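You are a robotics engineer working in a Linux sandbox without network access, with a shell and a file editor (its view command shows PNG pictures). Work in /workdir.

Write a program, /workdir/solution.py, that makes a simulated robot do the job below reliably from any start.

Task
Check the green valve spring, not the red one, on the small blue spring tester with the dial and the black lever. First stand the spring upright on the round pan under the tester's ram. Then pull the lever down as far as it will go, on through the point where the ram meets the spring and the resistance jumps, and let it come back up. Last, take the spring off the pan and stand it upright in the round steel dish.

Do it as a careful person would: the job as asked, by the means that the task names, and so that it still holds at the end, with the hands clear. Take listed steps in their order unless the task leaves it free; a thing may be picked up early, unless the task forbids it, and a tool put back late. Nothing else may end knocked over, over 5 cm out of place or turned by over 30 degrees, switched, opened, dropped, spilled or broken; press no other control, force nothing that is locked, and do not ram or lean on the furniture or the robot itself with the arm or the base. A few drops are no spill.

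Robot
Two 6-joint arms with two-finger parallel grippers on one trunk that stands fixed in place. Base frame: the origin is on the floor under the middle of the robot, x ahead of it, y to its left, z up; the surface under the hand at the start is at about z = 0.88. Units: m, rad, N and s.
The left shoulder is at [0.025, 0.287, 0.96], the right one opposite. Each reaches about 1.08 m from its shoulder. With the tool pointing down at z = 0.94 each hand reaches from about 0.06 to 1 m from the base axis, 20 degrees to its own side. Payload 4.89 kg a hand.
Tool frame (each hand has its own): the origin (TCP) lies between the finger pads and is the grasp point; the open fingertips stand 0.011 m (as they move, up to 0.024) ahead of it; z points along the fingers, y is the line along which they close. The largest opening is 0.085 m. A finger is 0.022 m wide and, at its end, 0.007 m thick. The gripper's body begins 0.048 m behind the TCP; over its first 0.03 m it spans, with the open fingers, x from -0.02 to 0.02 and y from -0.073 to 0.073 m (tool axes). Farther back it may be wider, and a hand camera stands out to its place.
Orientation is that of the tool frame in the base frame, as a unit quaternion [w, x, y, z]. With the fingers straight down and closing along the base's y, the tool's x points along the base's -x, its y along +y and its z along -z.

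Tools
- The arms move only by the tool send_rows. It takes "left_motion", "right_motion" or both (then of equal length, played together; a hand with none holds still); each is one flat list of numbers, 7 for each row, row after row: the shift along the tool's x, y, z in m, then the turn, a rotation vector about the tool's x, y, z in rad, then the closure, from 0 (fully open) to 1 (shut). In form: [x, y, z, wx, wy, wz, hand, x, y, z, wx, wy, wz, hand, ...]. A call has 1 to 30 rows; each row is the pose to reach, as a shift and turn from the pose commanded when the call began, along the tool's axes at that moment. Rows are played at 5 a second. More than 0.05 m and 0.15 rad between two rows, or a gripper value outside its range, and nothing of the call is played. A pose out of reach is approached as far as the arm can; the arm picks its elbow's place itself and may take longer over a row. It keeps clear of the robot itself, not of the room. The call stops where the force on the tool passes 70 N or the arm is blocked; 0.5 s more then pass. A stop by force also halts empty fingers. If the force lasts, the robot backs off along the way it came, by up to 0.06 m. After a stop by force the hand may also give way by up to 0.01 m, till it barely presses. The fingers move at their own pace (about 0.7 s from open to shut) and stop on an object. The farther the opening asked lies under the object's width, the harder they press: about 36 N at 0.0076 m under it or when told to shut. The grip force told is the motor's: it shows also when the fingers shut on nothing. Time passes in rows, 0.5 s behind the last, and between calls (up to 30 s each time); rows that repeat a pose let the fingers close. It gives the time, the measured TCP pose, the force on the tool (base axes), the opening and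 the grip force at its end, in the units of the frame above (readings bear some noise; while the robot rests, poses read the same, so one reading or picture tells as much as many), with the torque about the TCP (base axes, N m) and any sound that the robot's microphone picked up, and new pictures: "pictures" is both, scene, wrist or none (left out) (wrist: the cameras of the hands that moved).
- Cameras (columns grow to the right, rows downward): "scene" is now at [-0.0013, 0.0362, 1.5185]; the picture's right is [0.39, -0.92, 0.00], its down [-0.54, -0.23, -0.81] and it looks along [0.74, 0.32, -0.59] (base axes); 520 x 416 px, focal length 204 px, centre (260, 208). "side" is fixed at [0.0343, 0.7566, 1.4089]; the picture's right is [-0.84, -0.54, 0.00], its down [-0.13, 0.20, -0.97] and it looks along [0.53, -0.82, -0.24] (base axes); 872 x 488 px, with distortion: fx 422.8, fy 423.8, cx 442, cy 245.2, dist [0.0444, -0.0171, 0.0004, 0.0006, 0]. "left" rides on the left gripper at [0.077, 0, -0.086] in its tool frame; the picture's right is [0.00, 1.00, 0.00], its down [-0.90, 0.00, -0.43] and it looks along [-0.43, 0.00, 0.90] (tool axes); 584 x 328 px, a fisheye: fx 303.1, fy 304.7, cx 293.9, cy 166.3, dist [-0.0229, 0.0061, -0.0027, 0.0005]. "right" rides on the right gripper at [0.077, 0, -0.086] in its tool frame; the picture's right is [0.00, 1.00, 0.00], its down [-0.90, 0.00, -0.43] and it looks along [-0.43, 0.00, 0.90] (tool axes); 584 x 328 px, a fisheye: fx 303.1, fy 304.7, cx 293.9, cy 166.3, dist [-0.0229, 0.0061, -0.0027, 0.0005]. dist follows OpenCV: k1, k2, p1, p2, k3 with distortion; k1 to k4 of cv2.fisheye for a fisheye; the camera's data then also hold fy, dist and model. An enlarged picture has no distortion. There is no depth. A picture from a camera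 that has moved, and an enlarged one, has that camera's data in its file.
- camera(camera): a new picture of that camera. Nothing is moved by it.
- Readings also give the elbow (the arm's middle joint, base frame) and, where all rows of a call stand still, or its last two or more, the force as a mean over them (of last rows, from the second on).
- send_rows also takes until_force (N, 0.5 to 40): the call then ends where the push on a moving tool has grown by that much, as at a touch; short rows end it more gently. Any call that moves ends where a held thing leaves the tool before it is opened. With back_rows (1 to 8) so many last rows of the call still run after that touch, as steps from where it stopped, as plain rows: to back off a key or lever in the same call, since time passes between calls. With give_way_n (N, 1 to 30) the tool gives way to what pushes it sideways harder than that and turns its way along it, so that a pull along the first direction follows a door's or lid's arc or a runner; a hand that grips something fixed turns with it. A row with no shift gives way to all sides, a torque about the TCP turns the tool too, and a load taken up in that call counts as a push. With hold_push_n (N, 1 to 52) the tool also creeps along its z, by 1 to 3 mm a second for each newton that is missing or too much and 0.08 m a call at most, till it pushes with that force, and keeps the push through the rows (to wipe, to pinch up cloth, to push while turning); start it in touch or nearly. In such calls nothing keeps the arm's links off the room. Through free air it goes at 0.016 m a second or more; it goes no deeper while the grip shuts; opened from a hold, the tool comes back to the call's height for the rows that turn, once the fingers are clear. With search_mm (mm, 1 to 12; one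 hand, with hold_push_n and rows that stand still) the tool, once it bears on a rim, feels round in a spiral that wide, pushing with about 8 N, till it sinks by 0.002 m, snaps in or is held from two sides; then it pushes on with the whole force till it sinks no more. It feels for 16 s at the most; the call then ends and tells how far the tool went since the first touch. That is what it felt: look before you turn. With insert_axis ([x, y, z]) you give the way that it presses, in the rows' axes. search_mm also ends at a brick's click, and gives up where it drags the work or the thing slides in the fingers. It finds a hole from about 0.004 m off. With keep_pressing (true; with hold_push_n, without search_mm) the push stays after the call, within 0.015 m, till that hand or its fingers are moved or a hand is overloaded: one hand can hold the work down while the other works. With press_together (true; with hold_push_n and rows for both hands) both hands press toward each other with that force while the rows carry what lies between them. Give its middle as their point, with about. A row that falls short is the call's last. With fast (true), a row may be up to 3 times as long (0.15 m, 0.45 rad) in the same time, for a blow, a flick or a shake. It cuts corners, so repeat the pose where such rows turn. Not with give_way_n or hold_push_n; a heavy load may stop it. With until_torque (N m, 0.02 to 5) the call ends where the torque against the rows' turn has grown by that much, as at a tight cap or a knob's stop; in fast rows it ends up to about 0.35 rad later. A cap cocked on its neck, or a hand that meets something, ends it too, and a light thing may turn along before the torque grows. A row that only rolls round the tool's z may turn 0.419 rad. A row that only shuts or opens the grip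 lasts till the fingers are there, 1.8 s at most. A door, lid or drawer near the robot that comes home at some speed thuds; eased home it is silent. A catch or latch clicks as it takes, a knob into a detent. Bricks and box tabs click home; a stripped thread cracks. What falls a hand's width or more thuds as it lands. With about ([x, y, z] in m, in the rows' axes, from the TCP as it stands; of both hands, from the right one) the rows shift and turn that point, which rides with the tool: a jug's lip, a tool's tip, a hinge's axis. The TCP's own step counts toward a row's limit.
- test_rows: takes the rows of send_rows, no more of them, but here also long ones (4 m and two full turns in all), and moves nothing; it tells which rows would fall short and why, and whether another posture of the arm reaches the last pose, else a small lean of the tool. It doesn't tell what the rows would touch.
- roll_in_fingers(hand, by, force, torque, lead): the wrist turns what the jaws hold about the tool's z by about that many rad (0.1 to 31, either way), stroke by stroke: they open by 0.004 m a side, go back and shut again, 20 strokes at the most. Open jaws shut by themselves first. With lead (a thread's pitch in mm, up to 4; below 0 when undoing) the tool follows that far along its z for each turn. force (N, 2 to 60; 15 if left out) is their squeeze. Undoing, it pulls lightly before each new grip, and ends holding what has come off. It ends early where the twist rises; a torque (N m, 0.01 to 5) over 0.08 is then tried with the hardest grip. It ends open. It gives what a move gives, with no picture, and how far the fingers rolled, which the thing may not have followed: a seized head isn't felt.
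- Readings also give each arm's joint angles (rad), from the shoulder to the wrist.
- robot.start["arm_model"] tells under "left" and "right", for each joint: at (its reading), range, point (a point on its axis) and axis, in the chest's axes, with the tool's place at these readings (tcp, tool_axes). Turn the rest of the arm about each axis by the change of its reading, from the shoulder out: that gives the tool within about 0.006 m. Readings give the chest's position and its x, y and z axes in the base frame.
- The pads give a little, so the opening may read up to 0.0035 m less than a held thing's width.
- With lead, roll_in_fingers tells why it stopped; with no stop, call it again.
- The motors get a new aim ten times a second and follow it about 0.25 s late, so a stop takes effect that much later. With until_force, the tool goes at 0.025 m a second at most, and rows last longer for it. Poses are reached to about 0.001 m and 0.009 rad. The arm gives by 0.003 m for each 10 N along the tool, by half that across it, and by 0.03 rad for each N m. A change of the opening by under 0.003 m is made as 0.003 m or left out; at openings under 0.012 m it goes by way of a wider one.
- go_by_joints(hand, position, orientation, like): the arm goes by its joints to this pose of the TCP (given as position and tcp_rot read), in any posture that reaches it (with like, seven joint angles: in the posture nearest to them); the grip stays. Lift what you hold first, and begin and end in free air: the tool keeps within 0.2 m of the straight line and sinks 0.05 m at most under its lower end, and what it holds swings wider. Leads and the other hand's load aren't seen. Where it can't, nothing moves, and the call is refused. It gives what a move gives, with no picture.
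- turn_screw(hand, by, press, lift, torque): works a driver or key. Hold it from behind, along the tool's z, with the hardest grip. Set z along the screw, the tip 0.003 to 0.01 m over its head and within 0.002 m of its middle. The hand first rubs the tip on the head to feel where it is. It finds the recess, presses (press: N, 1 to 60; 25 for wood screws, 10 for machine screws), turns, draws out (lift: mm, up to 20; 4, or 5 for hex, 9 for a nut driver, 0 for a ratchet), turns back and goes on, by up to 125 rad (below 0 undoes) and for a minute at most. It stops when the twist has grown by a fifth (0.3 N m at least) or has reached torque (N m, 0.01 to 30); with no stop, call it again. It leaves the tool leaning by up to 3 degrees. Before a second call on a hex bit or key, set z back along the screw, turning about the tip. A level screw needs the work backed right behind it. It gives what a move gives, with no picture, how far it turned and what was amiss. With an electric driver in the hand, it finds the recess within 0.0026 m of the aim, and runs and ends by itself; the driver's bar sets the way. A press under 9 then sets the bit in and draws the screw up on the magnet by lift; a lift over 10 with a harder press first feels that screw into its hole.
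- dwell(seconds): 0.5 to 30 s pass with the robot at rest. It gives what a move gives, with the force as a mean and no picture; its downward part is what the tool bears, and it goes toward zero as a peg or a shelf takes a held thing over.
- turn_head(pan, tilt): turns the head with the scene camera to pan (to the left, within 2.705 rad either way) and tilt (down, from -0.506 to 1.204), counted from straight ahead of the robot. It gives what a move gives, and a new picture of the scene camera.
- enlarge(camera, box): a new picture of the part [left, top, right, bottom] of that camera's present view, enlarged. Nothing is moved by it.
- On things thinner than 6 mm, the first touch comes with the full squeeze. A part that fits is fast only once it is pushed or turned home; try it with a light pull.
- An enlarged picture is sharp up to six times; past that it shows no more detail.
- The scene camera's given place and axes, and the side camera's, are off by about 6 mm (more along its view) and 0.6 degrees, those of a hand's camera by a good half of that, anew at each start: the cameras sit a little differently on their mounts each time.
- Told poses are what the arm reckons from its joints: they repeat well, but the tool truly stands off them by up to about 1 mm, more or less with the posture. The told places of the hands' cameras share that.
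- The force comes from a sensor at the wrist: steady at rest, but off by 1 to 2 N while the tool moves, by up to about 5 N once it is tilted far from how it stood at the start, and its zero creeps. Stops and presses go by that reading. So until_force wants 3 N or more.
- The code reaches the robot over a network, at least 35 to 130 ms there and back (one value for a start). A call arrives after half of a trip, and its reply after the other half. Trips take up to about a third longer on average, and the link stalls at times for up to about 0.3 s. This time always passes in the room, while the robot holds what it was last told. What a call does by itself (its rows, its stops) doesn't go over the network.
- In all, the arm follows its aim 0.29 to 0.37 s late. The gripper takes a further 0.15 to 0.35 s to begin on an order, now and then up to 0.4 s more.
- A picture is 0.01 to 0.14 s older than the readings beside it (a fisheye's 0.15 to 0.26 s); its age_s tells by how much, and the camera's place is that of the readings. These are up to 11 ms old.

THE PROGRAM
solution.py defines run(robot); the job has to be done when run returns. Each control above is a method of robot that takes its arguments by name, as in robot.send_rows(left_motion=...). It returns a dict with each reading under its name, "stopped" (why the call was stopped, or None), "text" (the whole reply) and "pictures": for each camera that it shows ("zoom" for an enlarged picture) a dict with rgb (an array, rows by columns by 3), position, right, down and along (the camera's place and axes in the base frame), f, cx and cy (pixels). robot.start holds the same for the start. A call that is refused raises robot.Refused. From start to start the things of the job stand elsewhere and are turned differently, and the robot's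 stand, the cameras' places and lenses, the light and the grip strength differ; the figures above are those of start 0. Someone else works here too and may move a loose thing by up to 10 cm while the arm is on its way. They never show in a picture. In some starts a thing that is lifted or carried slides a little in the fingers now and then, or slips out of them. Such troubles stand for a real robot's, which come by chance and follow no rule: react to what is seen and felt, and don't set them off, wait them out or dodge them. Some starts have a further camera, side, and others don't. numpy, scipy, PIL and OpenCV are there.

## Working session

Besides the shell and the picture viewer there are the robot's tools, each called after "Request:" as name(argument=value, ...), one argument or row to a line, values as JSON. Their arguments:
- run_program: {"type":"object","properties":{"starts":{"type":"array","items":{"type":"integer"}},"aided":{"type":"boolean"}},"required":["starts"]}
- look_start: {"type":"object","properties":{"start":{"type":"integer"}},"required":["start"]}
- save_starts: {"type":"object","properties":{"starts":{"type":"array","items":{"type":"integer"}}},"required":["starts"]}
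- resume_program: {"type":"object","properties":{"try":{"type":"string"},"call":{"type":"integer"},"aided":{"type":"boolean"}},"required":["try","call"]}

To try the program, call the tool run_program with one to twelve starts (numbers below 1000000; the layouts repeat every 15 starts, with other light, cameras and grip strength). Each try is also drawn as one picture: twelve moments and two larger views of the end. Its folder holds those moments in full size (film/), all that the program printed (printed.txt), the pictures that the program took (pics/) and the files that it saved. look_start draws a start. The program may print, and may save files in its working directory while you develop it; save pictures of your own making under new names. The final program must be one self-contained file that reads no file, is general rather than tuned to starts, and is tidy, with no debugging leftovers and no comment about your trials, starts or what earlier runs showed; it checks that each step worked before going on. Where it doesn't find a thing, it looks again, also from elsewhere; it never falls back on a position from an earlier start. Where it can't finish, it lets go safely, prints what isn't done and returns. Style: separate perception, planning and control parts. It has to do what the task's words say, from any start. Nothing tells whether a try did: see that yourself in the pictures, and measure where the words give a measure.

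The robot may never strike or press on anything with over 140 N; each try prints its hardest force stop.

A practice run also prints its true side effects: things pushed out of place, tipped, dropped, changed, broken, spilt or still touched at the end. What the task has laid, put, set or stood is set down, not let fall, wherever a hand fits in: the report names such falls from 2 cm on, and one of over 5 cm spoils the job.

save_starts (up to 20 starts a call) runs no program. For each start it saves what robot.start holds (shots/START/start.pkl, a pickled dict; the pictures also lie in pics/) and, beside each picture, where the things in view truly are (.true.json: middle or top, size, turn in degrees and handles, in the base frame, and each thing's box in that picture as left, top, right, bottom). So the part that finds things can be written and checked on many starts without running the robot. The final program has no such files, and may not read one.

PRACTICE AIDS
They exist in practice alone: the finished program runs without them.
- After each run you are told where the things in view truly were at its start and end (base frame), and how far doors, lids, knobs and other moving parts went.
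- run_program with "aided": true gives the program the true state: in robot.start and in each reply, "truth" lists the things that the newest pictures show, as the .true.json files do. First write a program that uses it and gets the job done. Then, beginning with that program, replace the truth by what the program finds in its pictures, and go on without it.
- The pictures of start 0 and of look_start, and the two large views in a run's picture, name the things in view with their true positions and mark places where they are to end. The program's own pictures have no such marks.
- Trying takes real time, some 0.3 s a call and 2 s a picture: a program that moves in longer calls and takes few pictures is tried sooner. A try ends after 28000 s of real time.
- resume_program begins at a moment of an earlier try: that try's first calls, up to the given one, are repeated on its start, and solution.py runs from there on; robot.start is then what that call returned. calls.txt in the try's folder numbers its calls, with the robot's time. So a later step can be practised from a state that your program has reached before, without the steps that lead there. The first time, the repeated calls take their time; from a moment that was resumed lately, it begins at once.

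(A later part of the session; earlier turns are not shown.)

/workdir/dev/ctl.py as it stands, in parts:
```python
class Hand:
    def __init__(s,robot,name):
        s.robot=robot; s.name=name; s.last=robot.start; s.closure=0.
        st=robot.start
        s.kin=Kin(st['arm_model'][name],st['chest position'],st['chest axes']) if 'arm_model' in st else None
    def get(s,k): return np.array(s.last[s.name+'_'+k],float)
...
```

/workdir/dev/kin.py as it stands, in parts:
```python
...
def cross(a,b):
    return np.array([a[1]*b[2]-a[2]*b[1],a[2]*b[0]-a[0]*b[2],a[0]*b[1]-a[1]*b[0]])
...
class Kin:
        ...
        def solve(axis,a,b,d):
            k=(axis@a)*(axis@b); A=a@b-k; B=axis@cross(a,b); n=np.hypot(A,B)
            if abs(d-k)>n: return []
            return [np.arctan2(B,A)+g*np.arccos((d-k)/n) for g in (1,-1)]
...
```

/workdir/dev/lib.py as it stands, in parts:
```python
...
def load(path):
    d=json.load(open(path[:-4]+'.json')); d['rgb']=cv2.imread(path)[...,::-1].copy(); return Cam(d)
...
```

```bash
mkdir -p /workdir/src; cd /workdir; cat > src/a_geometry.py <<'E'
"""Check the green valve spring on the spring tester and stand it in the steel dish.

The file has five parts: geometry, the shapes of the things, perception (pictures to
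poses), planning (poses to collision-free paths) and control (paths to robot calls).
Units are m, rad, N and s; poses are 4 x 4 matrices in the robot's base frame.
"""
from dataclasses import dataclass, replace
from functools import cached_property, lru_cache
from itertools import product

import cv2
import numpy as np
from scipy import ndimage
from scipy.spatial.transform import Rotation

# ======================================================================================
# Geometry
# ======================================================================================

X, Y, Z = np.eye(3)
DEG = np.pi / 180


def unit(vectors):
    vectors = np.asarray(vectors, float)
    return vectors / (np.linalg.norm(vectors, axis=-1, keepdims=True) + 1e-12)


def dot(a, b):
    return np.sum(a * b, axis=-1)


def wrap(angle):
    return (angle + np.pi) % (2 * np.pi) - np.pi


def ramp(value, zero, one):
    return np.clip((value - zero) / (one - zero), 0, 1)


def turn(axis, angle):
    """Rotation matrices about one unit axis by any array of angles."""
    skew = np.cross(np.eye(3), axis)
    angle = np.asarray(angle, float)[..., None, None]
    return np.eye(3) + np.sin(angle) * skew + (1 - np.cos(angle)) * (skew @ skew)


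def rotate(axes, vectors):
    return np.sum(axes * np.asarray(vectors, float)[..., None, :], axis=-1)


def angle_about(axis, a, b):
    return np.arctan2(dot(np.cross(a, b), axis), dot(a, b) - dot(a, axis) * dot(b, axis))


def pose_of(origin=(0, 0, 0), axes=np.eye(3)):
    origin = np.asarray(origin, float)
    shape = np.broadcast_shapes(origin.shape[:-1], axes.shape[:-2])
    pose = np.broadcast_to(np.eye(4), shape + (4, 4)).copy()
    pose[..., :3, :3] = axes
    pose[..., :3, 3] = origin
    return pose


def inverse(pose):
    axes = np.swapaxes(pose[..., :3, :3], -1, -2)
    return pose_of(-rotate(axes, pose[..., :3, 3]), axes)


def apply(pose, points):
    """Points (n, 3) carried by poses (..., 4, 4), as an array (..., n, 3)."""
    axes = np.swapaxes(pose[..., :3, :3], -1, -2)
    return np.asarray(points, float) @ axes + pose[..., None, :3, 3]


def shifted(pose, shift):
    return pose_of(pose[..., :3, 3] + shift, pose[..., :3, :3])


def nudge(values):
    """The pose for a shift and a rotation vector, six numbers in all."""
    return pose_of(values[:3], Rotation.from_rotvec(values[3:]).as_matrix())


def difference(start, end):
    """Shift and rotation vector from one pose to another, in the first one's axes."""
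    step = inverse(start) @ end
    return step[..., :3, 3], Rotation.from_matrix(step[..., :3, :3]).as_rotvec()


def line(start, end, step):
    """Poses on the straight way from start (left out) to end."""
    shift, spin = difference(start, end)
    count = int(max(np.linalg.norm(shift) / step, np.linalg.norm(spin) / (3 * step))) + 1
    parts = np.arange(1, count + 1)[:, None] / count
    return start @ pose_of(parts * shift, Rotation.from_rotvec(parts * spin).as_matrix())


def axes_along(axis):
    """Some right-handed axes whose z is the given direction."""
    axis = unit(axis)
    side = unit(np.cross(axis, X if abs(axis[2]) > 0.7 else Z))
    return np.column_stack([np.cross(side, axis), side, axis])


def tool_axes(heading, pitch, camera_up=True):
    """Tool axes with a level closing line and fingers pitched below the horizontal."""
    level = np.column_stack([Z, -Y, X] if camera_up else [-Z, Y, X])
    return turn(Z, heading) @ turn(Y, pitch) @ level


@dataclass(frozen=True)
class Box:
    low: tuple
    high: tuple

    def distance(self, points):
        gap = np.maximum(self.low - points, points - self.high)
        return np.linalg.norm(np.maximum(gap, 0), axis=-1) + np.minimum(gap.max(-1), 0)

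    def skin(self, step):
        """Points spread over the surface."""
        ticks = [np.linspace(a, b, int((b - a) / step) + 2) for a, b in zip(self.low, self.high)]
        points = np.stack(np.meshgrid(*ticks), -1).reshape(-1, 3)
        return points[self.distance(points) > -1e-6]


@dataclass(frozen=True)
class Rod:
    """A cylinder between two points; with a bore it is a tube."""
    start: np.ndarray
    end: np.ndarray
    radius: float
    bore: float = 0.0

    def distance(self, points):
        length = np.linalg.norm(self.end - self.start)
        offset = points - self.start
        along = offset @ ((self.end - self.start) / length)
        across = np.sqrt(np.maximum(dot(offset, offset) - along ** 2, 0))
        radial = across - self.radius
        if self.bore:
            radial = np.maximum(radial, self.bore - across)
        axial = np.abs(along - length / 2) - length / 2
        outside = np.hypot(np.maximum(radial, 0), np.maximum(axial, 0))
        return outside + np.minimum(np.maximum(radial, axial), 0)

    def skin(self, step):
        """Points spread over the side."""
        axes = axes_along(self.end - self.start)
        angles = np.linspace(0, 2 * np.pi, int(2 * np.pi * self.radius / step) + 7)[:-1]
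        ring = self.radius * turn(Z, angles)[:, :, 0] @ axes.T
        count = int(np.linalg.norm(self.end - self.start) / step) + 2
        return (np.linspace(self.start, self.end, count)[:, None] + ring).reshape(-1, 3)


def nearest(solids, points):
    return np.min([solid.distance(points) for solid in solids], axis=0)


E
cat > src/b_shapes.py <<'E'
# ======================================================================================
# Shapes of the things and of the hand
# ======================================================================================

BENCH_HEIGHT = 0.88  # nominal; the fit of the tester gives the real one

# The spring's frame: origin under its foot, z up to its steel cap.
SPRING_RADIUS = 0.018
SPRING_LENGTH = 0.052
SPRING_DISC = 0.0035
COIL_RADIUS = 0.017

# The dish's frame: origin on the bench under its middle.
DISH_RADIUS = 0.076
DISH_HEIGHT = 0.041
DISH_FLOOR = 0.004
DISH_FLOOR_RADIUS = 0.064

# The tester's frame: origin on the bench under the pan, x to its back, z up.
PLATE = Box((-0.085, -0.09, 0.0), (0.135, 0.09, 0.006))
BASE = Box((-0.063, -0.065, 0.0), (0.112, 0.065, 0.072))
HEAD = Box((-0.026, -0.028, 0.22), (0.105, 0.028, 0.28))
CASTING_FILLET = 0.007
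PAN = Rod(0.07 * Z, 0.08 * Z, 0.04)
RAM_FOOT = Rod(0.157 * Z, 0.165 * Z, 0.034)
RAM = Rod(0.165 * Z, 0.31 * Z, 0.009)
COLUMN = Rod(np.array([0.075, 0, 0.07]), np.array([0.075, 0, 0.3]), 0.017)
DIAL = Rod(np.array([-0.06, 0, 0.038]), np.array([-0.068, 0, 0.041]), 0.034)
DIAL_FACE_RADIUS = 0.03
PIVOT = np.array([0.015, -0.046, 0.25])
HUB = Rod(PIVOT + 0.02 * Y, PIVOT - 0.012 * Y, 0.015)
LEVER_RISE = 55 * DEG
LEVER_TRAVEL = 75 * DEG
LEVER_REST = turn(Y, LEVER_RISE) @ -X
LEVER_SHAFT = Rod(PIVOT, PIVOT + 0.12 * LEVER_REST, 0.008)
LEVER_HANDLE = Rod(PIVOT + 0.115 * LEVER_REST, PIVOT + 0.2 * LEVER_REST, 0.0135)
TESTER_BODY = (PLATE, BASE, HEAD, PAN, RAM_FOOT, RAM, COLUMN, DIAL, HUB)
TESTER_LEVER = (LEVER_SHAFT, LEVER_HANDLE)

FULL_OPENING = 0.085
HAND_CAMERA = pose_of((0.077, 0, -0.086),
                      np.column_stack([Y, unit((-0.9, 0, -0.43)), unit((-0.43, 0, 0.9))]))


def spring_solid(pose):
    foot, cap = apply(pose, [0 * Z, SPRING_LENGTH * Z])
    return Rod(foot, cap, SPRING_RADIUS)


def dish_solids(middle):
    rim = middle + DISH_HEIGHT * Z
    return (Rod(middle, middle + DISH_FLOOR * Z, DISH_FLOOR_RADIUS),
            Rod(middle, rim, DISH_RADIUS, DISH_FLOOR_RADIUS + 0.002))


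def lever_swing(angle):
    """How the lever and whatever holds it move, in the tester's frame, when pulled down."""
    return pose_of(PIVOT) @ pose_of(axes=turn(-Y, angle)) @ pose_of(-PIVOT)


def finger_boxes(opening):
    """Pads, knuckles and links of both fingers in the tool frame."""
    half = opening / 2
    tip = 0.024 - 0.013 * (opening / FULL_OPENING) ** 2
    spans = [(0.011, half, half + 0.007, tip - 0.04, tip),
             (0.0135, half + 0.004, half + 0.014, tip - 0.045, tip - 0.012),
             (0.02, min(half, 0.022), half + 0.014, -0.06, tip - 0.033),
             (0.0135, half, half + 0.031, -0.06, tip - 0.038),
             (0.0135, 0.03, 0.064 + 0.1 * opening, -0.092, -0.05)]
    return [Box((-x, min(side * a, side * b), back), (x, max(side * a, side * b), front))
            for side in (-1, 1) for x, a, b, back, front in spans]


HAND_BODY = (Box((-0.02, -0.043, -0.095), (0.02, 0.043, -0.048)),
             Rod(-0.094 * Z, -0.19 * Z, 0.039),
             Box((-0.054, -0.032, -0.12), (-0.03, 0.032, -0.08)),
             Rod(np.array([0.0766, 0, -0.0852]), np.array([0.088, 0, -0.109]), 0.016),
             Rod(np.array([0.037, 0, -0.12]), np.array([0.075, 0, -0.1]), 0.007))


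E
cat > src/c_perception.py <<'E'
# ======================================================================================
# Perception
# ======================================================================================

BLUE, GREEN, RED, WOOD, STEEL, DARK, PLAIN = range(7)


def colour_maps(rgb):
    """For every pixel, how much it looks like each of the colour classes (0 to 1)."""
    smooth = cv2.GaussianBlur(rgb.astype(np.float32), (0, 0), 0.8)
    red, green, blue = np.moveaxis(np.log(smooth + 6), -1, 0)
    light, warmth = (red + green) / 2, red - blue
    usual = np.interp(light, [2.4, 3.4, 4.4, 5.0, 5.3, 5.55], [0.7, 1.05, 0.9, 0.73, 0.55, 0.25])
    warm = (warmth > 0.5 * usual) & (warmth < 1.5 * usual) & (red > green) & (light > 3.5)
    cast = np.clip(np.median((warmth - usual)[warm]), -0.15, 0.15) if warm.any() else 0.0
    woodiness = warmth / np.maximum(usual + cast, 0.15)
    maps = np.zeros(rgb.shape[:2] + (PLAIN + 1,), np.float32)
    maps[..., BLUE] = ramp(-warmth, 0.2, 0.45) * ramp(blue - green, 0.0, 0.1)
    maps[..., GREEN] = (ramp(np.minimum(green - red, green - blue + 0.05), 0.08, 0.25)
                        * ramp(green, 2.5, 2.9))
    maps[..., RED] = ramp(red - green, 0.6, 0.85) * ramp(green - blue, 0.4, 0.25) * ramp(red, 3.2, 3.6)
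    maps[..., WOOD] = (ramp(woodiness, 0.45, 0.65) * ramp(woodiness, 1.6, 1.35) * ramp(red, 2.8, 3.2)
                       * ramp(green - blue, 0.05, 0.15) * ramp(red - green, -0.03, 0.02))
    maps[..., DARK] = ramp(np.maximum(light, blue), 4.2, 3.6)
    maps[..., STEEL] = (ramp(woodiness, 0.65, 0.4) * ramp(light, 3.0, 3.6)
                        * (1 - maps[..., BLUE]) * (1 - maps[..., GREEN]))
    return maps


class View:
    """One picture with its camera; the mount is a correction of the camera's told pose."""

    def __init__(self, picture, camera, mount=np.zeros(6), hand_parts=()):
        self.camera = camera
        self.rgb = np.asarray(picture["rgb"])
        self.size = np.array(self.rgb.shape[1::-1])
        axes = np.column_stack([picture["right"], picture["down"], picture["along"]])
        self.told = pose_of(picture["position"], Rotation.from_matrix(axes).as_matrix())
        self.focal = np.array([picture["f"], picture.get("fy", picture["f"])], float)
        self.centre = np.array([picture["cx"], picture["cy"]], float) - 0.5
        self.fisheye = picture["dist"] if picture.get("model") == "fisheye" else None
        self.hand_parts = hand_parts
        self.remount(mount)

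    def remount(self, mount):
        self.pose = self.told @ nudge(mount)
        self.eye = self.pose[:3, 3]

    def _bend(self, angle):
        return 1 + sum(k * angle ** (2 * n + 2) for n, k in enumerate(self.fisheye))

    def project(self, points):
        local = (points - self.eye) @ self.pose[:3, :3]
        flat = local[..., :2] / np.maximum(local[..., 2:], 1e-4)
        if self.fisheye is not None:
            radius = np.linalg.norm(flat, axis=-1, keepdims=True) + 1e-9
            angle = np.arctan(radius)
            flat = flat * angle * self._bend(angle) / radius
        return flat * self.focal + self.centre

    def rays(self, pixels):
        flat = (pixels - self.centre) / self.focal
        if self.fisheye is not None:
            angle = bent = np.linalg.norm(flat, axis=-1, keepdims=True) + 1e-9
            for _ in range(6):
                angle = bent / self._bend(angle)
            flat = flat * np.tan(angle) / bent
        local = np.concatenate([flat, np.ones_like(flat[..., :1])], -1)
        return unit(local) @ self.pose[:3, :3].T

    def at_height(self, pixels, height):
        rays = self.rays(pixels)
        return self.eye + rays * (height - self.eye[2]) / np.minimum(rays[..., 2:], -1e-6)

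    def pixels_per_metre(self, point):
        return self.focal[0] / max((point - self.eye) @ self.pose[:3, 2], 0.02)

    def sample(self, image, pixels):
        """Values of an image between its pixels; zero outside of it."""
        where = np.moveaxis(pixels[..., ::-1], -1, 0)
        planes = np.moveaxis(np.atleast_3d(image), -1, 0)
        values = [ndimage.map_coordinates(plane, where, order=1) for plane in planes]
        return np.stack(values, -1) if image.ndim == 3 else values[0]

    def cover(self, clouds):
        """An image that is 1 where any of the convex clouds of points shows."""
        image = np.zeros(self.rgb.shape[:2], np.uint8)
        for cloud in clouds:
            pixels = np.clip(self.project(cloud), -5000, 5000).astype(np.int32)
            cv2.fillConvexPoly(image, cv2.convexHull(pixels), 1)
        return image.astype(np.float32)

    @cached_property
    def free(self):
        """An image that is 1 where the camera's own hand is not in the way."""
        return 1 - cv2.dilate(self.cover(self.hand_parts), np.ones((7, 7)))

    @cached_property
    def maps(self):
        return colour_maps(self.rgb)

    @cached_property
    def tone(self):
        return np.log(cv2.GaussianBlur(self.rgb.astype(np.float32), (0, 0), 1.0) + 25)


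# ---- Fitting the outline of a model to the edges in pictures --------------------------

def outline_piece(points, tangents, outward, colour=PLAIN, inside=True):
    """Rows of point, tangent and outward direction, with the colour in- or outside."""
    points, tangents, outward = np.broadcast_arrays(points, tangents, outward)
    tags = np.tile([colour, 1 if inside else -1], (len(points), 1))
    return np.hstack([points, tangents, outward, tags])


def circle_outline(centre, axis, radius, count, **colour):
    axes = axes_along(axis) @ turn(Z, np.arange(count) * 2 * np.pi / count)
    return outline_piece(centre + radius * axes[:, :, 0], axes[:, :, 1], axes[:, :, 0], **colour)


def grazing_normals(rod, eye):
    """The two surface normals of a rod along which it is seen edge-on."""
    axis = unit(rod.end - rod.start)
    toward = eye - rod.start - axis * ((eye - rod.start) @ axis)
    opening = np.arccos(min(rod.radius / np.linalg.norm(toward), 1))
    return turn(axis, [opening, -opening]) @ unit(toward)


def side_outline(rod, normal, count, **colour):
    points = np.linspace(rod.start, rod.end, count + 2)[1:-1] + rod.radius * normal
    return outline_piece(points, unit(rod.end - rod.start), normal, **colour)


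def rod_outline(rod, eye, count, **colour):
    return np.vstack([side_outline(rod, n, count, **colour) for n in grazing_normals(rod, eye)])


def box_outline(box, fillet, eye, count, **colour):
    """The silhouette of a box with rounded edges."""
    corners = np.array([box.low, box.high]) + [[fillet], [-fillet]]
    pieces = []
    for along, first, second in product(range(3), (0, 1), (0, 1)):
        others = [axis for axis in range(3) if axis != along]
        ends = corners.copy()
        ends[:, others] = corners[[first, second], others]
        edge = Rod(ends[0], ends[1], fillet)
        for normal in grazing_normals(edge, eye):
            if np.all(normal[others] * [2 * first - 1, 2 * second - 1] > 0):
                pieces.append(side_outline(edge, normal, count, **colour))
    return np.vstack(pieces)


def unhidden(outline, solids, eye):
    """The part of an outline that the solids do not hide from the eye."""
    sight = unit(eye - outline[:, :3])[:, None] * np.arange(0.003, 0.25, 0.004)[:, None]
    return outline[nearest(solids, outline[:, None, :3] + sight).min(1) > -0.0012]


def match_edges(view, pose, outline, reach):
    """Look across the outline for edges: points, normals, pixels found and their weights."""
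    points = outline[:, :3]
    pixels = view.project(apply(pose, points))
    ahead, out = (view.project(apply(pose, points + 1e-4 * outline[:, i:i + 3])) - pixels
                  for i in (3, 6))
    normals = unit(ahead[:, ::-1] * [1, -1])
    normals *= np.where(dot(normals, out) < 0, -1, 1)[:, None]
    shown = view.sample(view.free, pixels) > 0.5
    points, pixels, normals, tags = points[shown], pixels[shown], normals[shown], outline[shown, 9:]
    reach = int(np.clip(reach * view.pixels_per_metre(pose[:3, 3]), 2, 60))
    steps = np.arange(-reach - 3, reach + 4)
    probes = np.clip(pixels[:, None] + steps[:, None] * normals[:, None], 0, view.size - 1)
    tone = view.sample(view.tone, probes)
    contrast = np.linalg.norm(tone[:, 4:-2] - tone[:, 2:-4], axis=-1)
    rows, colours = np.arange(len(points)), tags[:, 0].astype(int)
    colour = view.sample(view.maps, probes)[rows, :, colours]
    expected = np.clip((colour[:, :-6] - colour[:, 6:]) * tags[:, 1:], 0, 1)
    contrast *= np.where(colours[:, None] == PLAIN, 1, expected)
    best = np.argmax(np.sqrt(contrast) * (1 - 0.5 * (steps[3:-3] / reach) ** 2), axis=1)
    around = np.clip(best[:, None] + np.arange(-1, 2), 0, 2 * reach)
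    mass = contrast[rows[:, None], around] ** 2 + 1e-9
    offsets = dot(mass, around - reach) / mass.sum(1)
    weights = ramp(contrast[rows, best], 0.04, 0.16)
    return points, normals, pixels + offsets[:, None] * normals, weights


def fit_outline(views, outline, place, spread, reaches, mounts=None):
    """Move a model till its outline lies on edges; gives its pose and the share that does.

    outline(eye) is in the model's frame, place(values) is its pose, and spread tells how
    far each value may be from zero. The mounts, if given, are refined along with it.
    """
    cameras = sorted({view.camera for view in views}) if mounts is not None else []
    count = len(spread)
    spread = np.concatenate([spread] + [MOUNT_SPREAD[name == "scene"] for name in cameras])
    values = np.concatenate([np.zeros(count)] + [mounts[name] for name in cameras])

    def set_up(trial):
        for index, name in enumerate(cameras):
            mounts[name] = trial[count + 6 * index:][:6]
        for view in views if cameras else ():
            view.remount(mounts[view.camera])
        return place(trial[:count])

    def misses(trial):
        pose = set_up(trial)
        return np.concatenate([dot(view.project(apply(pose, points)) - found, normals)
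                               for view, (points, normals, found, _) in zip(views, matches)])

    for reach in reaches:
        pose = set_up(values)
        matches = [match_edges(view, pose, outline(apply(inverse(pose), [view.eye])[0]), reach)
                   for view in views]
        weights = np.concatenate([match[3] for match in matches])
        if len(weights) < 12:
            return pose, 0.0
        scale = np.concatenate([np.full(len(match[3]), view.pixels_per_metre(pose[:3, 3]))
                                for view, match in zip(views, matches)])
        tolerance = np.maximum(0.3 * reach * scale, 0.8)
        slopes = np.column_stack([misses(values + step) for step in np.diag(spread * 1e-3)])
        slopes = (slopes - misses(values)[:, None]) / 1e-3
        for _ in range(4):
            miss = misses(values)
            trust = 0.2 * weights / (tolerance ** 2 + miss ** 2)
            values = values - spread * np.linalg.solve(
                slopes.T @ (trust[:, None] * slopes) + np.eye(len(values)),
                slopes.T @ (trust * miss) + values / spread)
    on_edge = np.abs(misses(values)) < np.maximum(0.0008 * scale, 1.3)
    return set_up(values), float(np.mean(weights * on_edge))


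MOUNT_SPREAD = (np.repeat([0.0025, 0.004], 3), np.repeat([0.006, 0.009], 3))  # hand, head


# ---- The tester -----------------------------------------------------------------------

def tester_outline(eye):
    plate = np.array([PLATE.low, PLATE.high])
    corners = np.array([[plate[i, 0], plate[j, 1], 0] for i, j in ((0, 0), (0, 1), (1, 1), (1, 0))])
    pieces = [box_outline(BASE, CASTING_FILLET, eye, 8, colour=BLUE),
              box_outline(HEAD, CASTING_FILLET, eye, 8, colour=BLUE),
              circle_outline(DIAL.end, DIAL.end - DIAL.start, DIAL_FACE_RADIUS, 24),
              rod_outline(LEVER_HANDLE, eye, 6, colour=DARK)]
    for disc, colour in ((PAN, BLUE), (RAM_FOOT, PLAIN)):
        for centre, sense in ((disc.end, 1), (disc.start, -1)):
            ring = circle_outline(centre, Z, disc.radius, 32, colour=colour, inside=False)
            facing = dot(ring[:, 6:9], eye - ring[:, :3]) > 0
            pieces.append(ring[facing != (sense * (eye - centre)[2] > 0)])
    for start, end in zip(corners, np.roll(corners, -1, axis=0)):
        outward = unit(np.cross(Z, end - start))
        lift = PLATE.high[2] * Z * (outward @ (eye - start) < 0)
        pieces.append(side_outline(Rod(start + lift, end + lift, 0), outward, 8,
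                                   colour=WOOD, inside=False))
    return unhidden(np.vstack(pieces), TESTER_BODY + TESTER_LEVER, eye)


def spot_tester(view):
    """The rough pose of the tester from its pattern of blue and not blue, or None."""
    blue = cv2.GaussianBlur(view.maps[..., BLUE], (0, 0), 0.7)
    white = view.maps[..., STEEL] * (1 - view.maps[..., DARK])
    top, front = BASE.high[2], BASE.low[0]
    groups = [(blue, [(x, y, top) for x in (-0.05, -0.02, 0.01, 0.04) for y in (-0.053, 0.053)]
               + [(front, y, z) for y in (-0.05, 0.05) for z in (0.025, 0.055)]),
              (blue, [(HEAD.low[0], y, z) for y in (-0.015, 0.015) for z in (0.232, 0.25, 0.268)]),
              (white, [DIAL.end + (0, y, z) for y in (-0.014, 0.014) for z in (-0.01, 0.008)]),
              (white, [PAN.end + (x, y, 0) for x in (-0.02, 0) for y in (-0.018, 0.018)]),
              (1 - blue, [(x, y, 0) for x in (-0.075, -0.03) for y in (-0.11, -0.08, 0.08, 0.11)]
               + [(-0.08, y, 0) for y in (-0.04, 0.04)] + [(0, 0, 0.175)]
               + [(x, y, z) for x, z in ((0, 0.23), (0.05, 0.28)) for y in (-0.06, 0.06)])]
    seeds = np.mgrid[-0.4:1.3:0.008, -1.2:1.2:0.008, -0.06:0.061:0.02].reshape(3, -1).T
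    seeds += BENCH_HEIGHT * Z
    near_blue = cv2.dilate(blue, np.ones((5, 5)))
    for image, point in ((near_blue, 0.25 * Z), (white, PAN.end),
                         (cv2.dilate(near_blue, np.ones((15, 15))), PAN.end)):
        seeds = seeds[view.sample(image, view.project(seeds + point)) > 0.5]
    best, best_score = None, 0.7
    for swing in np.arange(-70, 71, 7) * DEG if len(seeds) else ():
        poses = pose_of(seeds, turn(Z, np.arctan2(seeds[:, 1], seeds[:, 0]) + swing))
        shares = [view.sample(image, view.project(apply(poses, points))).mean(-1)
                  for image, points in groups]
        scores = np.prod(shares, axis=0) ** 0.4 - 0.5 * np.abs(seeds[:, 2] - BENCH_HEIGHT)
        if scores.max() > best_score:
            best, best_score = poses[scores.argmax()], scores.max()
    return best


def fit_tester(views, guess, reaches, mounts=None):
    """The tester's pose and how well it fits; this can calibrate the cameras too."""
    def place(values):
        return guess @ pose_of(values[:3], turn(Z, values[3]))
    return fit_outline(views, tester_outline, place, [0.03, 0.03, 0.03, 0.3], reaches, mounts)


E
cat > build.sh <<'E'
#!/bin/sh
cat src/a_*.py src/b_*.py src/c_*.py $(ls src/d_*.py src/e_*.py src/f_*.py 2>/dev/null) > dev/sol.py
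E
chmod +x build.sh; ./build.sh
cat > dev/util.py <<'E'
import json,pickle,glob,time,sys,os
import sol
from sol import *
np.set_printoptions(precision=4,suppress=True,linewidth=170)
def pic(path):
    d=json.load(open(path[:-4]+'.json')); d['rgb']=cv2.imread(path)[...,::-1].copy(); return d
def hand_parts(p,opening=0.085):
    v=View(p,'x'); tool=v.told@inverse(HAND_CAMERA)
    return [apply(tool,b.skin(0.02)) for b in finger_boxes(opening)]
def truth(s):
    th={}
    for f in glob.glob(f'/workdir/shots/{s%15}/pics/*.true.json'):
        for t in json.load(open(f))['things']: th[t['name']]=t
    t=th['spring tester pan']; T=pose_of([*t['top'][:2],.88],turn(Z,(t['yaw']+90)*DEG))
    return T,np.array([*th['valve spring']['centre'][:2],.88]),np.array([*th['parts dish']['top'][:2],.88])
def draw(view,pose,outline,im=None,col=(0,255,0)):
    im=view.rgb[...,::-1].copy() if im is None else im
    o=outline(apply(inverse(pose),[view.eye])[0])
    for u in view.project(apply(pose,o[:,:3])):
        if np.all(np.abs(u)<5000): cv2.circle(im,tuple((u*16).astype(int)),20,col,-1,cv2.LINE_AA,4)
    return im
def sheet(ims,cols,out='/workdir/v/a.png',size=None):
    if size: ims=[cv2.resize(i,None,fx=size/max(i.shape[:2]),fy=size/max(i.shape[:2]),interpolation=cv2.INTER_AREA) for i in ims]
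    h=max(i.shape[0] for i in ims); w=max(i.shape[1] for i in ims); M=np.zeros((-(-len(ims)//cols)*h,cols*w,3),np.uint8)
    for k,i in enumerate(ims): M[k//cols*h:k//cols*h+i.shape[0],k%cols*w:k%cols*w+i.shape[1]]=i
    cv2.imwrite(out,M)
E
cat > dev/t1.py <<'E'
from util import *
for s in sorted(int(x) for x in os.listdir('../shots')):
    d=pickle.load(open(f'../shots/{s}/start.pkl','rb')); v=View(d['pictures']['scene'],'scene'); T=truth(s)[0]
    t=time.time(); g=spot_tester(v); t=time.time()-t
    if g is None: print(s,None); continue
    f,q=fit_tester([v],g,[0.02,0.012,0.008,0.005])
    e=difference(T,g); e2=difference(T,f); print(s,'%.1fs'%t,(e[0]*1000).round(),(e[1][2]/DEG).round(),(e2[0]*1000).round(),(e2[1][2]/DEG).round(1),'q %.2f'%q)
E
cd dev; python3 t1.py
```

```text
0 0.6s [ 7. -4.  0.] 1.0 [ 5. -4. -0.] -1.0 q 0.89
1 0.3s [-11.  10.   0.] 4.0 [-7.  8. -1.] 0.3 q 0.87
2 0.5s [-19.   2.   0.] 3.0 [ -9.   4. -11.] 1.1 q 0.91
3 0.2s [-3. 12.  0.] 0.0 [ 5. 11. -8.] 0.5 q 0.88
4 0.4s [13. 12.  0.] 0.0 [2. 9. 1.] 0.4 q 0.91
5 0.3s [23. 12.  0.] 2.0 [18.  8. -0.] 0.8 q 0.94
6 0.3s [4. 6. 0.] 0.0 [12.  6. -9.] 0.9 q 0.91
7 0.2s [21.  4.  0.] -0.0 [18.  6. -1.] 0.9 q 0.92
8 0.4s [ 5. 18.  0.] 5.0 [12. 15. -4.] 1.3 q 0.94
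9 0.3s [  5. -10.   0.] 2.0 [ 10. -10.  -5.] 0.1 q 0.96
10 0.2s [ 29. -14.   0.] 2.0 [19. -9.  0.] 1.1 q 0.91
11 0.2s [ 29. -14.   0.] 2.0 [ 21. -10.  -0.] 0.9 q 0.90
12 0.4s [5. 2. 0.] 3.0 [ 7.  5. -4.] 1.1 q 0.94
13 0.4s [29.  2.  0.] 3.0 [11.  3.  5.] 0.8 q 0.94
14 0.2s [13. -6.  0.] 3.0 [ 14. -10.  -2.] 0.3 q 0.89
15 0.3s [15.  4.  0.] -6.0 [13.  4. -5.] -0.3 q 0.92
16 0.3s [ 13. -14.   0.] 2.0 [ 10. -15.   0.] 0.1 q 0.95
17 0.3s [21. 10.  0.] -3.0 [ 2. 10.  6.] 0.7 q 0.94
18 0.4s [-3.  4.  0.] -0.0 [ 16.   4. -11.] 0.6 q 0.95
19 0.4s [ 29. -12.   0.] -1.0 [ 23. -10.  -2.] 0.5 q 0.91
21 0.3s [10.  0.  0.] 0.0 [10.  3. -5.] 0.5 q 0.98
22 0.3s [13. -4.  0.] -1.0 [15. -3. -5.] 1.0 q 0.95
23 0.4s [-19.   2.   0.] 3.0 [-9. -0. -8.] -0.0 q 0.88
24 0.3s [ 5. -2.  0.] -4.0 [10. -3. -5.] 0.0 q 0.96
25 0.3s [13.  2.  0.] 3.0 [14.  2. -2.] 0.5 q 0.90
26 0.2s [ 5. -6.  0.] 3.0 [ 4. -8.  1.] 0.0 q 0.96
27 0.3s [21. -6.  0.] 3.0 [23. -8. -3.] 0.7 q 0.92
28 0.3s [21. -6.  0.] 3.0 [10. -4.  3.] 0.3 q 0.93
29 0.3s [-3. -6.  0.] 3.0 [ 10.  -4. -11.] 0.5 q 0.90
30 0.2s [-17.  -4.   0.] 1.0 [ -1.  -1. -15.] -0.0 q 0.92
31 0.4s [21. -6.  0.] 3.0 [ 20. -10.  -2.] 0.9 q 0.86
32 0.3s [13. -6.  0.] 3.0 [18. -6. -5.] 1.0 q 0.86
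33 0.4s [-3. 12.  0.] 0.0 [  8.  12. -11.] 1.2 q 0.88
34 0.4s [13.  4.  0.] -0.0 [17.  5. -5.] 1.0 q 0.86
35 0.3s [-1. -4.  0.] 1.0 [-1. -3. -4.] 0.1 q 0.95
36 0.4s [-1. -0.  0.] 0.0 [ 0. -0. -5.] 0.4 q 0.95
51 0.2s [10.  0.  0.] 0.0 [ 9. -1. -7.] -0.9 q 0.94
66 0.4s [-30.  -6.   0.] -0.0 [ -5.  -3. -17.] -0.3 q 0.92
81 0.3s [16.  6.  0.] 0.0 [2. 7. 5.] -0.1 q 0.91
96 0.3s [16.  6.  0.] 0.0 [16.  2. -3.] 0.5 q 0.96
```

```bash
cd /workdir && ls -la . src dev runs && cat build.sh && cat src/a_geometry.py
```

```text
.:
total 60
drwxr-xr-x  9 agent agent 4096 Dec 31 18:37 .
drwxr-xr-x 22 root  root  4096 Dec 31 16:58 ..
-rwxr-xr-x  1 agent agent  111 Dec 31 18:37 build.sh
drwxr-xr-x  2 agent agent 4096 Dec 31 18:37 dev
-rw-r--r--  1 agent agent  678 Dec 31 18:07 mont.py
drwxr-xr-x  2 agent agent 4096 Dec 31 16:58 pics
drwxr-xr-x  8 agent agent 4096 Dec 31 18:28 runs
drwxr-xr-x 42 agent agent 4096 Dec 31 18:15 shots
-rw-r--r--  1 agent agent 7666 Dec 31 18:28 solution.py
drwxr-xr-x  2 agent agent 4096 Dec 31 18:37 src
drwxr-xr-x  3 agent agent 4096 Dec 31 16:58 start0
-rw-r--r--  1 agent agent  667 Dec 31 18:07 summ.py
drwxr-xr-x  2 agent agent 4096 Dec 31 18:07 v

dev:
total 92
drwxr-xr-x 2 agent agent  4096 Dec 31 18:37 .
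drwxr-xr-x 9 agent agent  4096 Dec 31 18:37 ..
-rw-r--r-- 1 agent agent   998 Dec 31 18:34 c1.py
-rw-r--r-- 1 agent agent  1361 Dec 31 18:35 c2.py
-rw-r--r-- 1 agent agent  1813 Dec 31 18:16 ctl.py
-rw-r--r-- 1 agent agent   790 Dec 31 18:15 k1.py
-rw-r--r-- 1 agent agent  2627 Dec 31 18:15 kin.py
-rw-r--r-- 1 agent agent  1723 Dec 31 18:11 lib.py
-rw-r--r-- 1 agent agent   854 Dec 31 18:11 m1.py
-rw-r--r-- 1 agent agent  1632 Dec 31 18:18 m2.py
-rw-r--r-- 1 agent agent   850 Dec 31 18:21 m3.py
-rw-r--r-- 1 agent agent  1669 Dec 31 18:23 m4.py
-rw-r--r-- 1 agent agent 23614 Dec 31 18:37 sol.py
-rw-r--r-- 1 agent agent   493 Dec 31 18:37 t1.py
-rw-r--r-- 1 agent agent  1482 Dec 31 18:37 util.py
-rw-r--r-- 1 agent agent  1031 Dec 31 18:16 x1.py
-rw-r--r-- 1 agent agent   666 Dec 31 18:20 x2.py
-rw-r--r-- 1 agent agent  3226 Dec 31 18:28 x3.py

runs:
total 32
drwxr-xr-x 8 agent agent 4096 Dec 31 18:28 .
drwxr-xr-x 9 agent agent 4096 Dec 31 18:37 ..
drwxr-xr-x 4 agent agent 4096 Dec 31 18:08 002_start0
drwxr-xr-x 4 agent agent 4096 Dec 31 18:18 004_start0
drwxr-xr-x 4 agent agent 4096 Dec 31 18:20 005_start0
drwxr-xr-x 4 agent agent 4096 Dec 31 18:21 006_start0
drwxr-xr-x 4 agent agent 4096 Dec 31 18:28 007_start0
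drwxr-xr-x 4 agent agent 4096 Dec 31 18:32 008_start13

src:
total 36
drwxr-xr-x 2 agent agent  4096 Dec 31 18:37 .
drwxr-xr-x 9 agent agent  4096 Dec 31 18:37 ..
-rw-r--r-- 1 agent agent  5478 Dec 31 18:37 a_geometry.py
-rw-r--r-- 1 agent agent  3290 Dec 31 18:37 b_shapes.py
-rw-r--r-- 1 agent agent 14846 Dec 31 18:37 c_perception.py
#!/bin/sh
cat src/a_*.py src/b_*.py src/c_*.py $(ls src/d_*.py src/e_*.py src/f_*.py 2>/dev/null) > dev/sol.py
"""Check the green valve spring on the spring tester and stand it in the steel dish.

The file has five parts: geometry, the shapes of the things, perception (pictures to
poses), planning (poses to collision-free paths) and control (paths to robot calls).
Units are m, rad, N and s; poses are 4 x 4 matrices in the robot's base frame.
"""
from dataclasses import dataclass, replace
from functools import cached_property, lru_cache
from itertools import product

import cv2
import numpy as np
from scipy import ndimage
from scipy.spatial.transform import Rotation

# ======================================================================================
# Geometry
# ======================================================================================

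X, Y, Z = np.eye(3)
DEG = np.pi / 180


def unit(vectors):
    vectors = np.asarray(vectors, float)
    return vectors / (np.linalg.norm(vectors, axis=-1, keepdims=True) + 1e-12)


def dot(a, b):
    return np.sum(a * b, axis=-1)


def wrap(angle):
    return (angle + np.pi) % (2 * np.pi) - np.pi


def ramp(value, zero, one):
    return np.clip((value - zero) / (one - zero), 0, 1)


def turn(axis, angle):
    """Rotation matrices about one unit axis by any array of angles."""
    skew = np.cross(np.eye(3), axis)
    angle = np.asarray(angle, float)[..., None, None]
    return np.eye(3) + np.sin(angle) * skew + (1 - np.cos(angle)) * (skew @ skew)


def rotate(axes, vectors):
    return np.sum(axes * np.asarray(vectors, float)[..., None, :], axis=-1)


def angle_about(axis, a, b):
    return np.arctan2(dot(np.cross(a, b), axis), dot(a, b) - dot(a, axis) * dot(b, axis))


def pose_of(origin=(0, 0, 0), axes=np.eye(3)):
    origin = np.asarray(origin, float)
    shape = np.broadcast_shapes(origin.shape[:-1], axes.shape[:-2])
    pose = np.broadcast_to(np.eye(4), shape + (4, 4)).copy()
    pose[..., :3, :3] = axes
    pose[..., :3, 3] = origin
    return pose


def inverse(pose):
    axes = np.swapaxes(pose[..., :3, :3], -1, -2)
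    return pose_of(-rotate(axes, pose[..., :3, 3]), axes)


def apply(pose, points):
    """Points (n, 3) carried by poses (..., 4, 4), as an array (..., n, 3)."""
    axes = np.swapaxes(pose[..., :3, :3], -1, -2)
    return np.asarray(points, float) @ axes + pose[..., None, :3, 3]


def shifted(pose, shift):
    return pose_of(pose[..., :3, 3] + shift, pose[..., :3, :3])


def nudge(values):
    """The pose for a shift and a rotation vector, six numbers in all."""
    return pose_of(values[:3], Rotation.from_rotvec(values[3:]).as_matrix())


def difference(start, end):
    """Shift and rotation vector from one pose to another, in the first one's axes."""
    step = inverse(start) @ end
    return step[..., :3, 3], Rotation.from_matrix(step[..., :3, :3]).as_rotvec()


def line(start, end, step):
    """Poses on the straight way from start (left out) to end."""
    shift, spin = difference(start, end)
    count = int(max(np.linalg.norm(shift) / step, np.linalg.norm(spin) / (3 * step))) + 1
    parts = np.arange(1, count + 1)[:, None] / count
    return start @ pose_of(parts * shift, Rotation.from_rotvec(parts * spin).as_matrix())


def axes_along(axis):
    """Some right-handed axes whose z is the given direction."""
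    axis = unit(axis)
    side = unit(np.cross(axis, X if abs(axis[2]) > 0.7 else Z))
    return np.column_stack([np.cross(side, axis), side, axis])


def tool_axes(heading, pitch, camera_up=True):
    """Tool axes with a level closing line and fingers pitched below the horizontal."""
    level = np.column_stack([Z, -Y, X] if camera_up else [-Z, Y, X])
    return turn(Z, heading) @ turn(Y, pitch) @ level


@dataclass(frozen=True)
class Box:
    low: tuple
    high: tuple

    def distance(self, points):
        gap = np.maximum(self.low - points, points - self.high)
        return np.linalg.norm(np.maximum(gap, 0), axis=-1) + np.minimum(gap.max(-1), 0)

    def skin(self, step):
        """Points spread over the surface."""
        ticks = [np.linspace(a, b, int((b - a) / step) + 2) for a, b in zip(self.low, self.high)]
        points = np.stack(np.meshgrid(*ticks), -1).reshape(-1, 3)
        return points[self.distance(points) > -1e-6]


@dataclass(frozen=True)
class Rod:
    """A cylinder between two points; with a bore it is a tube."""
    start: np.ndarray
    end: np.ndarray
    radius: float
    bore: float = 0.0

    def distance(self, points):
        length = np.linalg.norm(self.end - self.start)
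        offset = points - self.start
        along = offset @ ((self.end - self.start) / length)
        across = np.sqrt(np.maximum(dot(offset, offset) - along ** 2, 0))
        radial = across - self.radius
        if self.bore:
            radial = np.maximum(radial, self.bore - across)
        axial = np.abs(along - length / 2) - length / 2
        outside = np.hypot(np.maximum(radial, 0), np.maximum(axial, 0))
        return outside + np.minimum(np.maximum(radial, axial), 0)

    def skin(self, step):
        """Points spread over the side."""
        axes = axes_along(self.end - self.start)
        angles = np.linspace(0, 2 * np.pi, int(2 * np.pi * self.radius / step) + 7)[:-1]
        ring = self.radius * turn(Z, angles)[:, :, 0] @ axes.T
        count = int(np.linalg.norm(self.end - self.start) / step) + 2
        return (np.linspace(self.start, self.end, count)[:, None] + ring).reshape(-1, 3)


def nearest(solids, points):
    return np.min([solid.distance(points) for solid in solids], axis=0)
```

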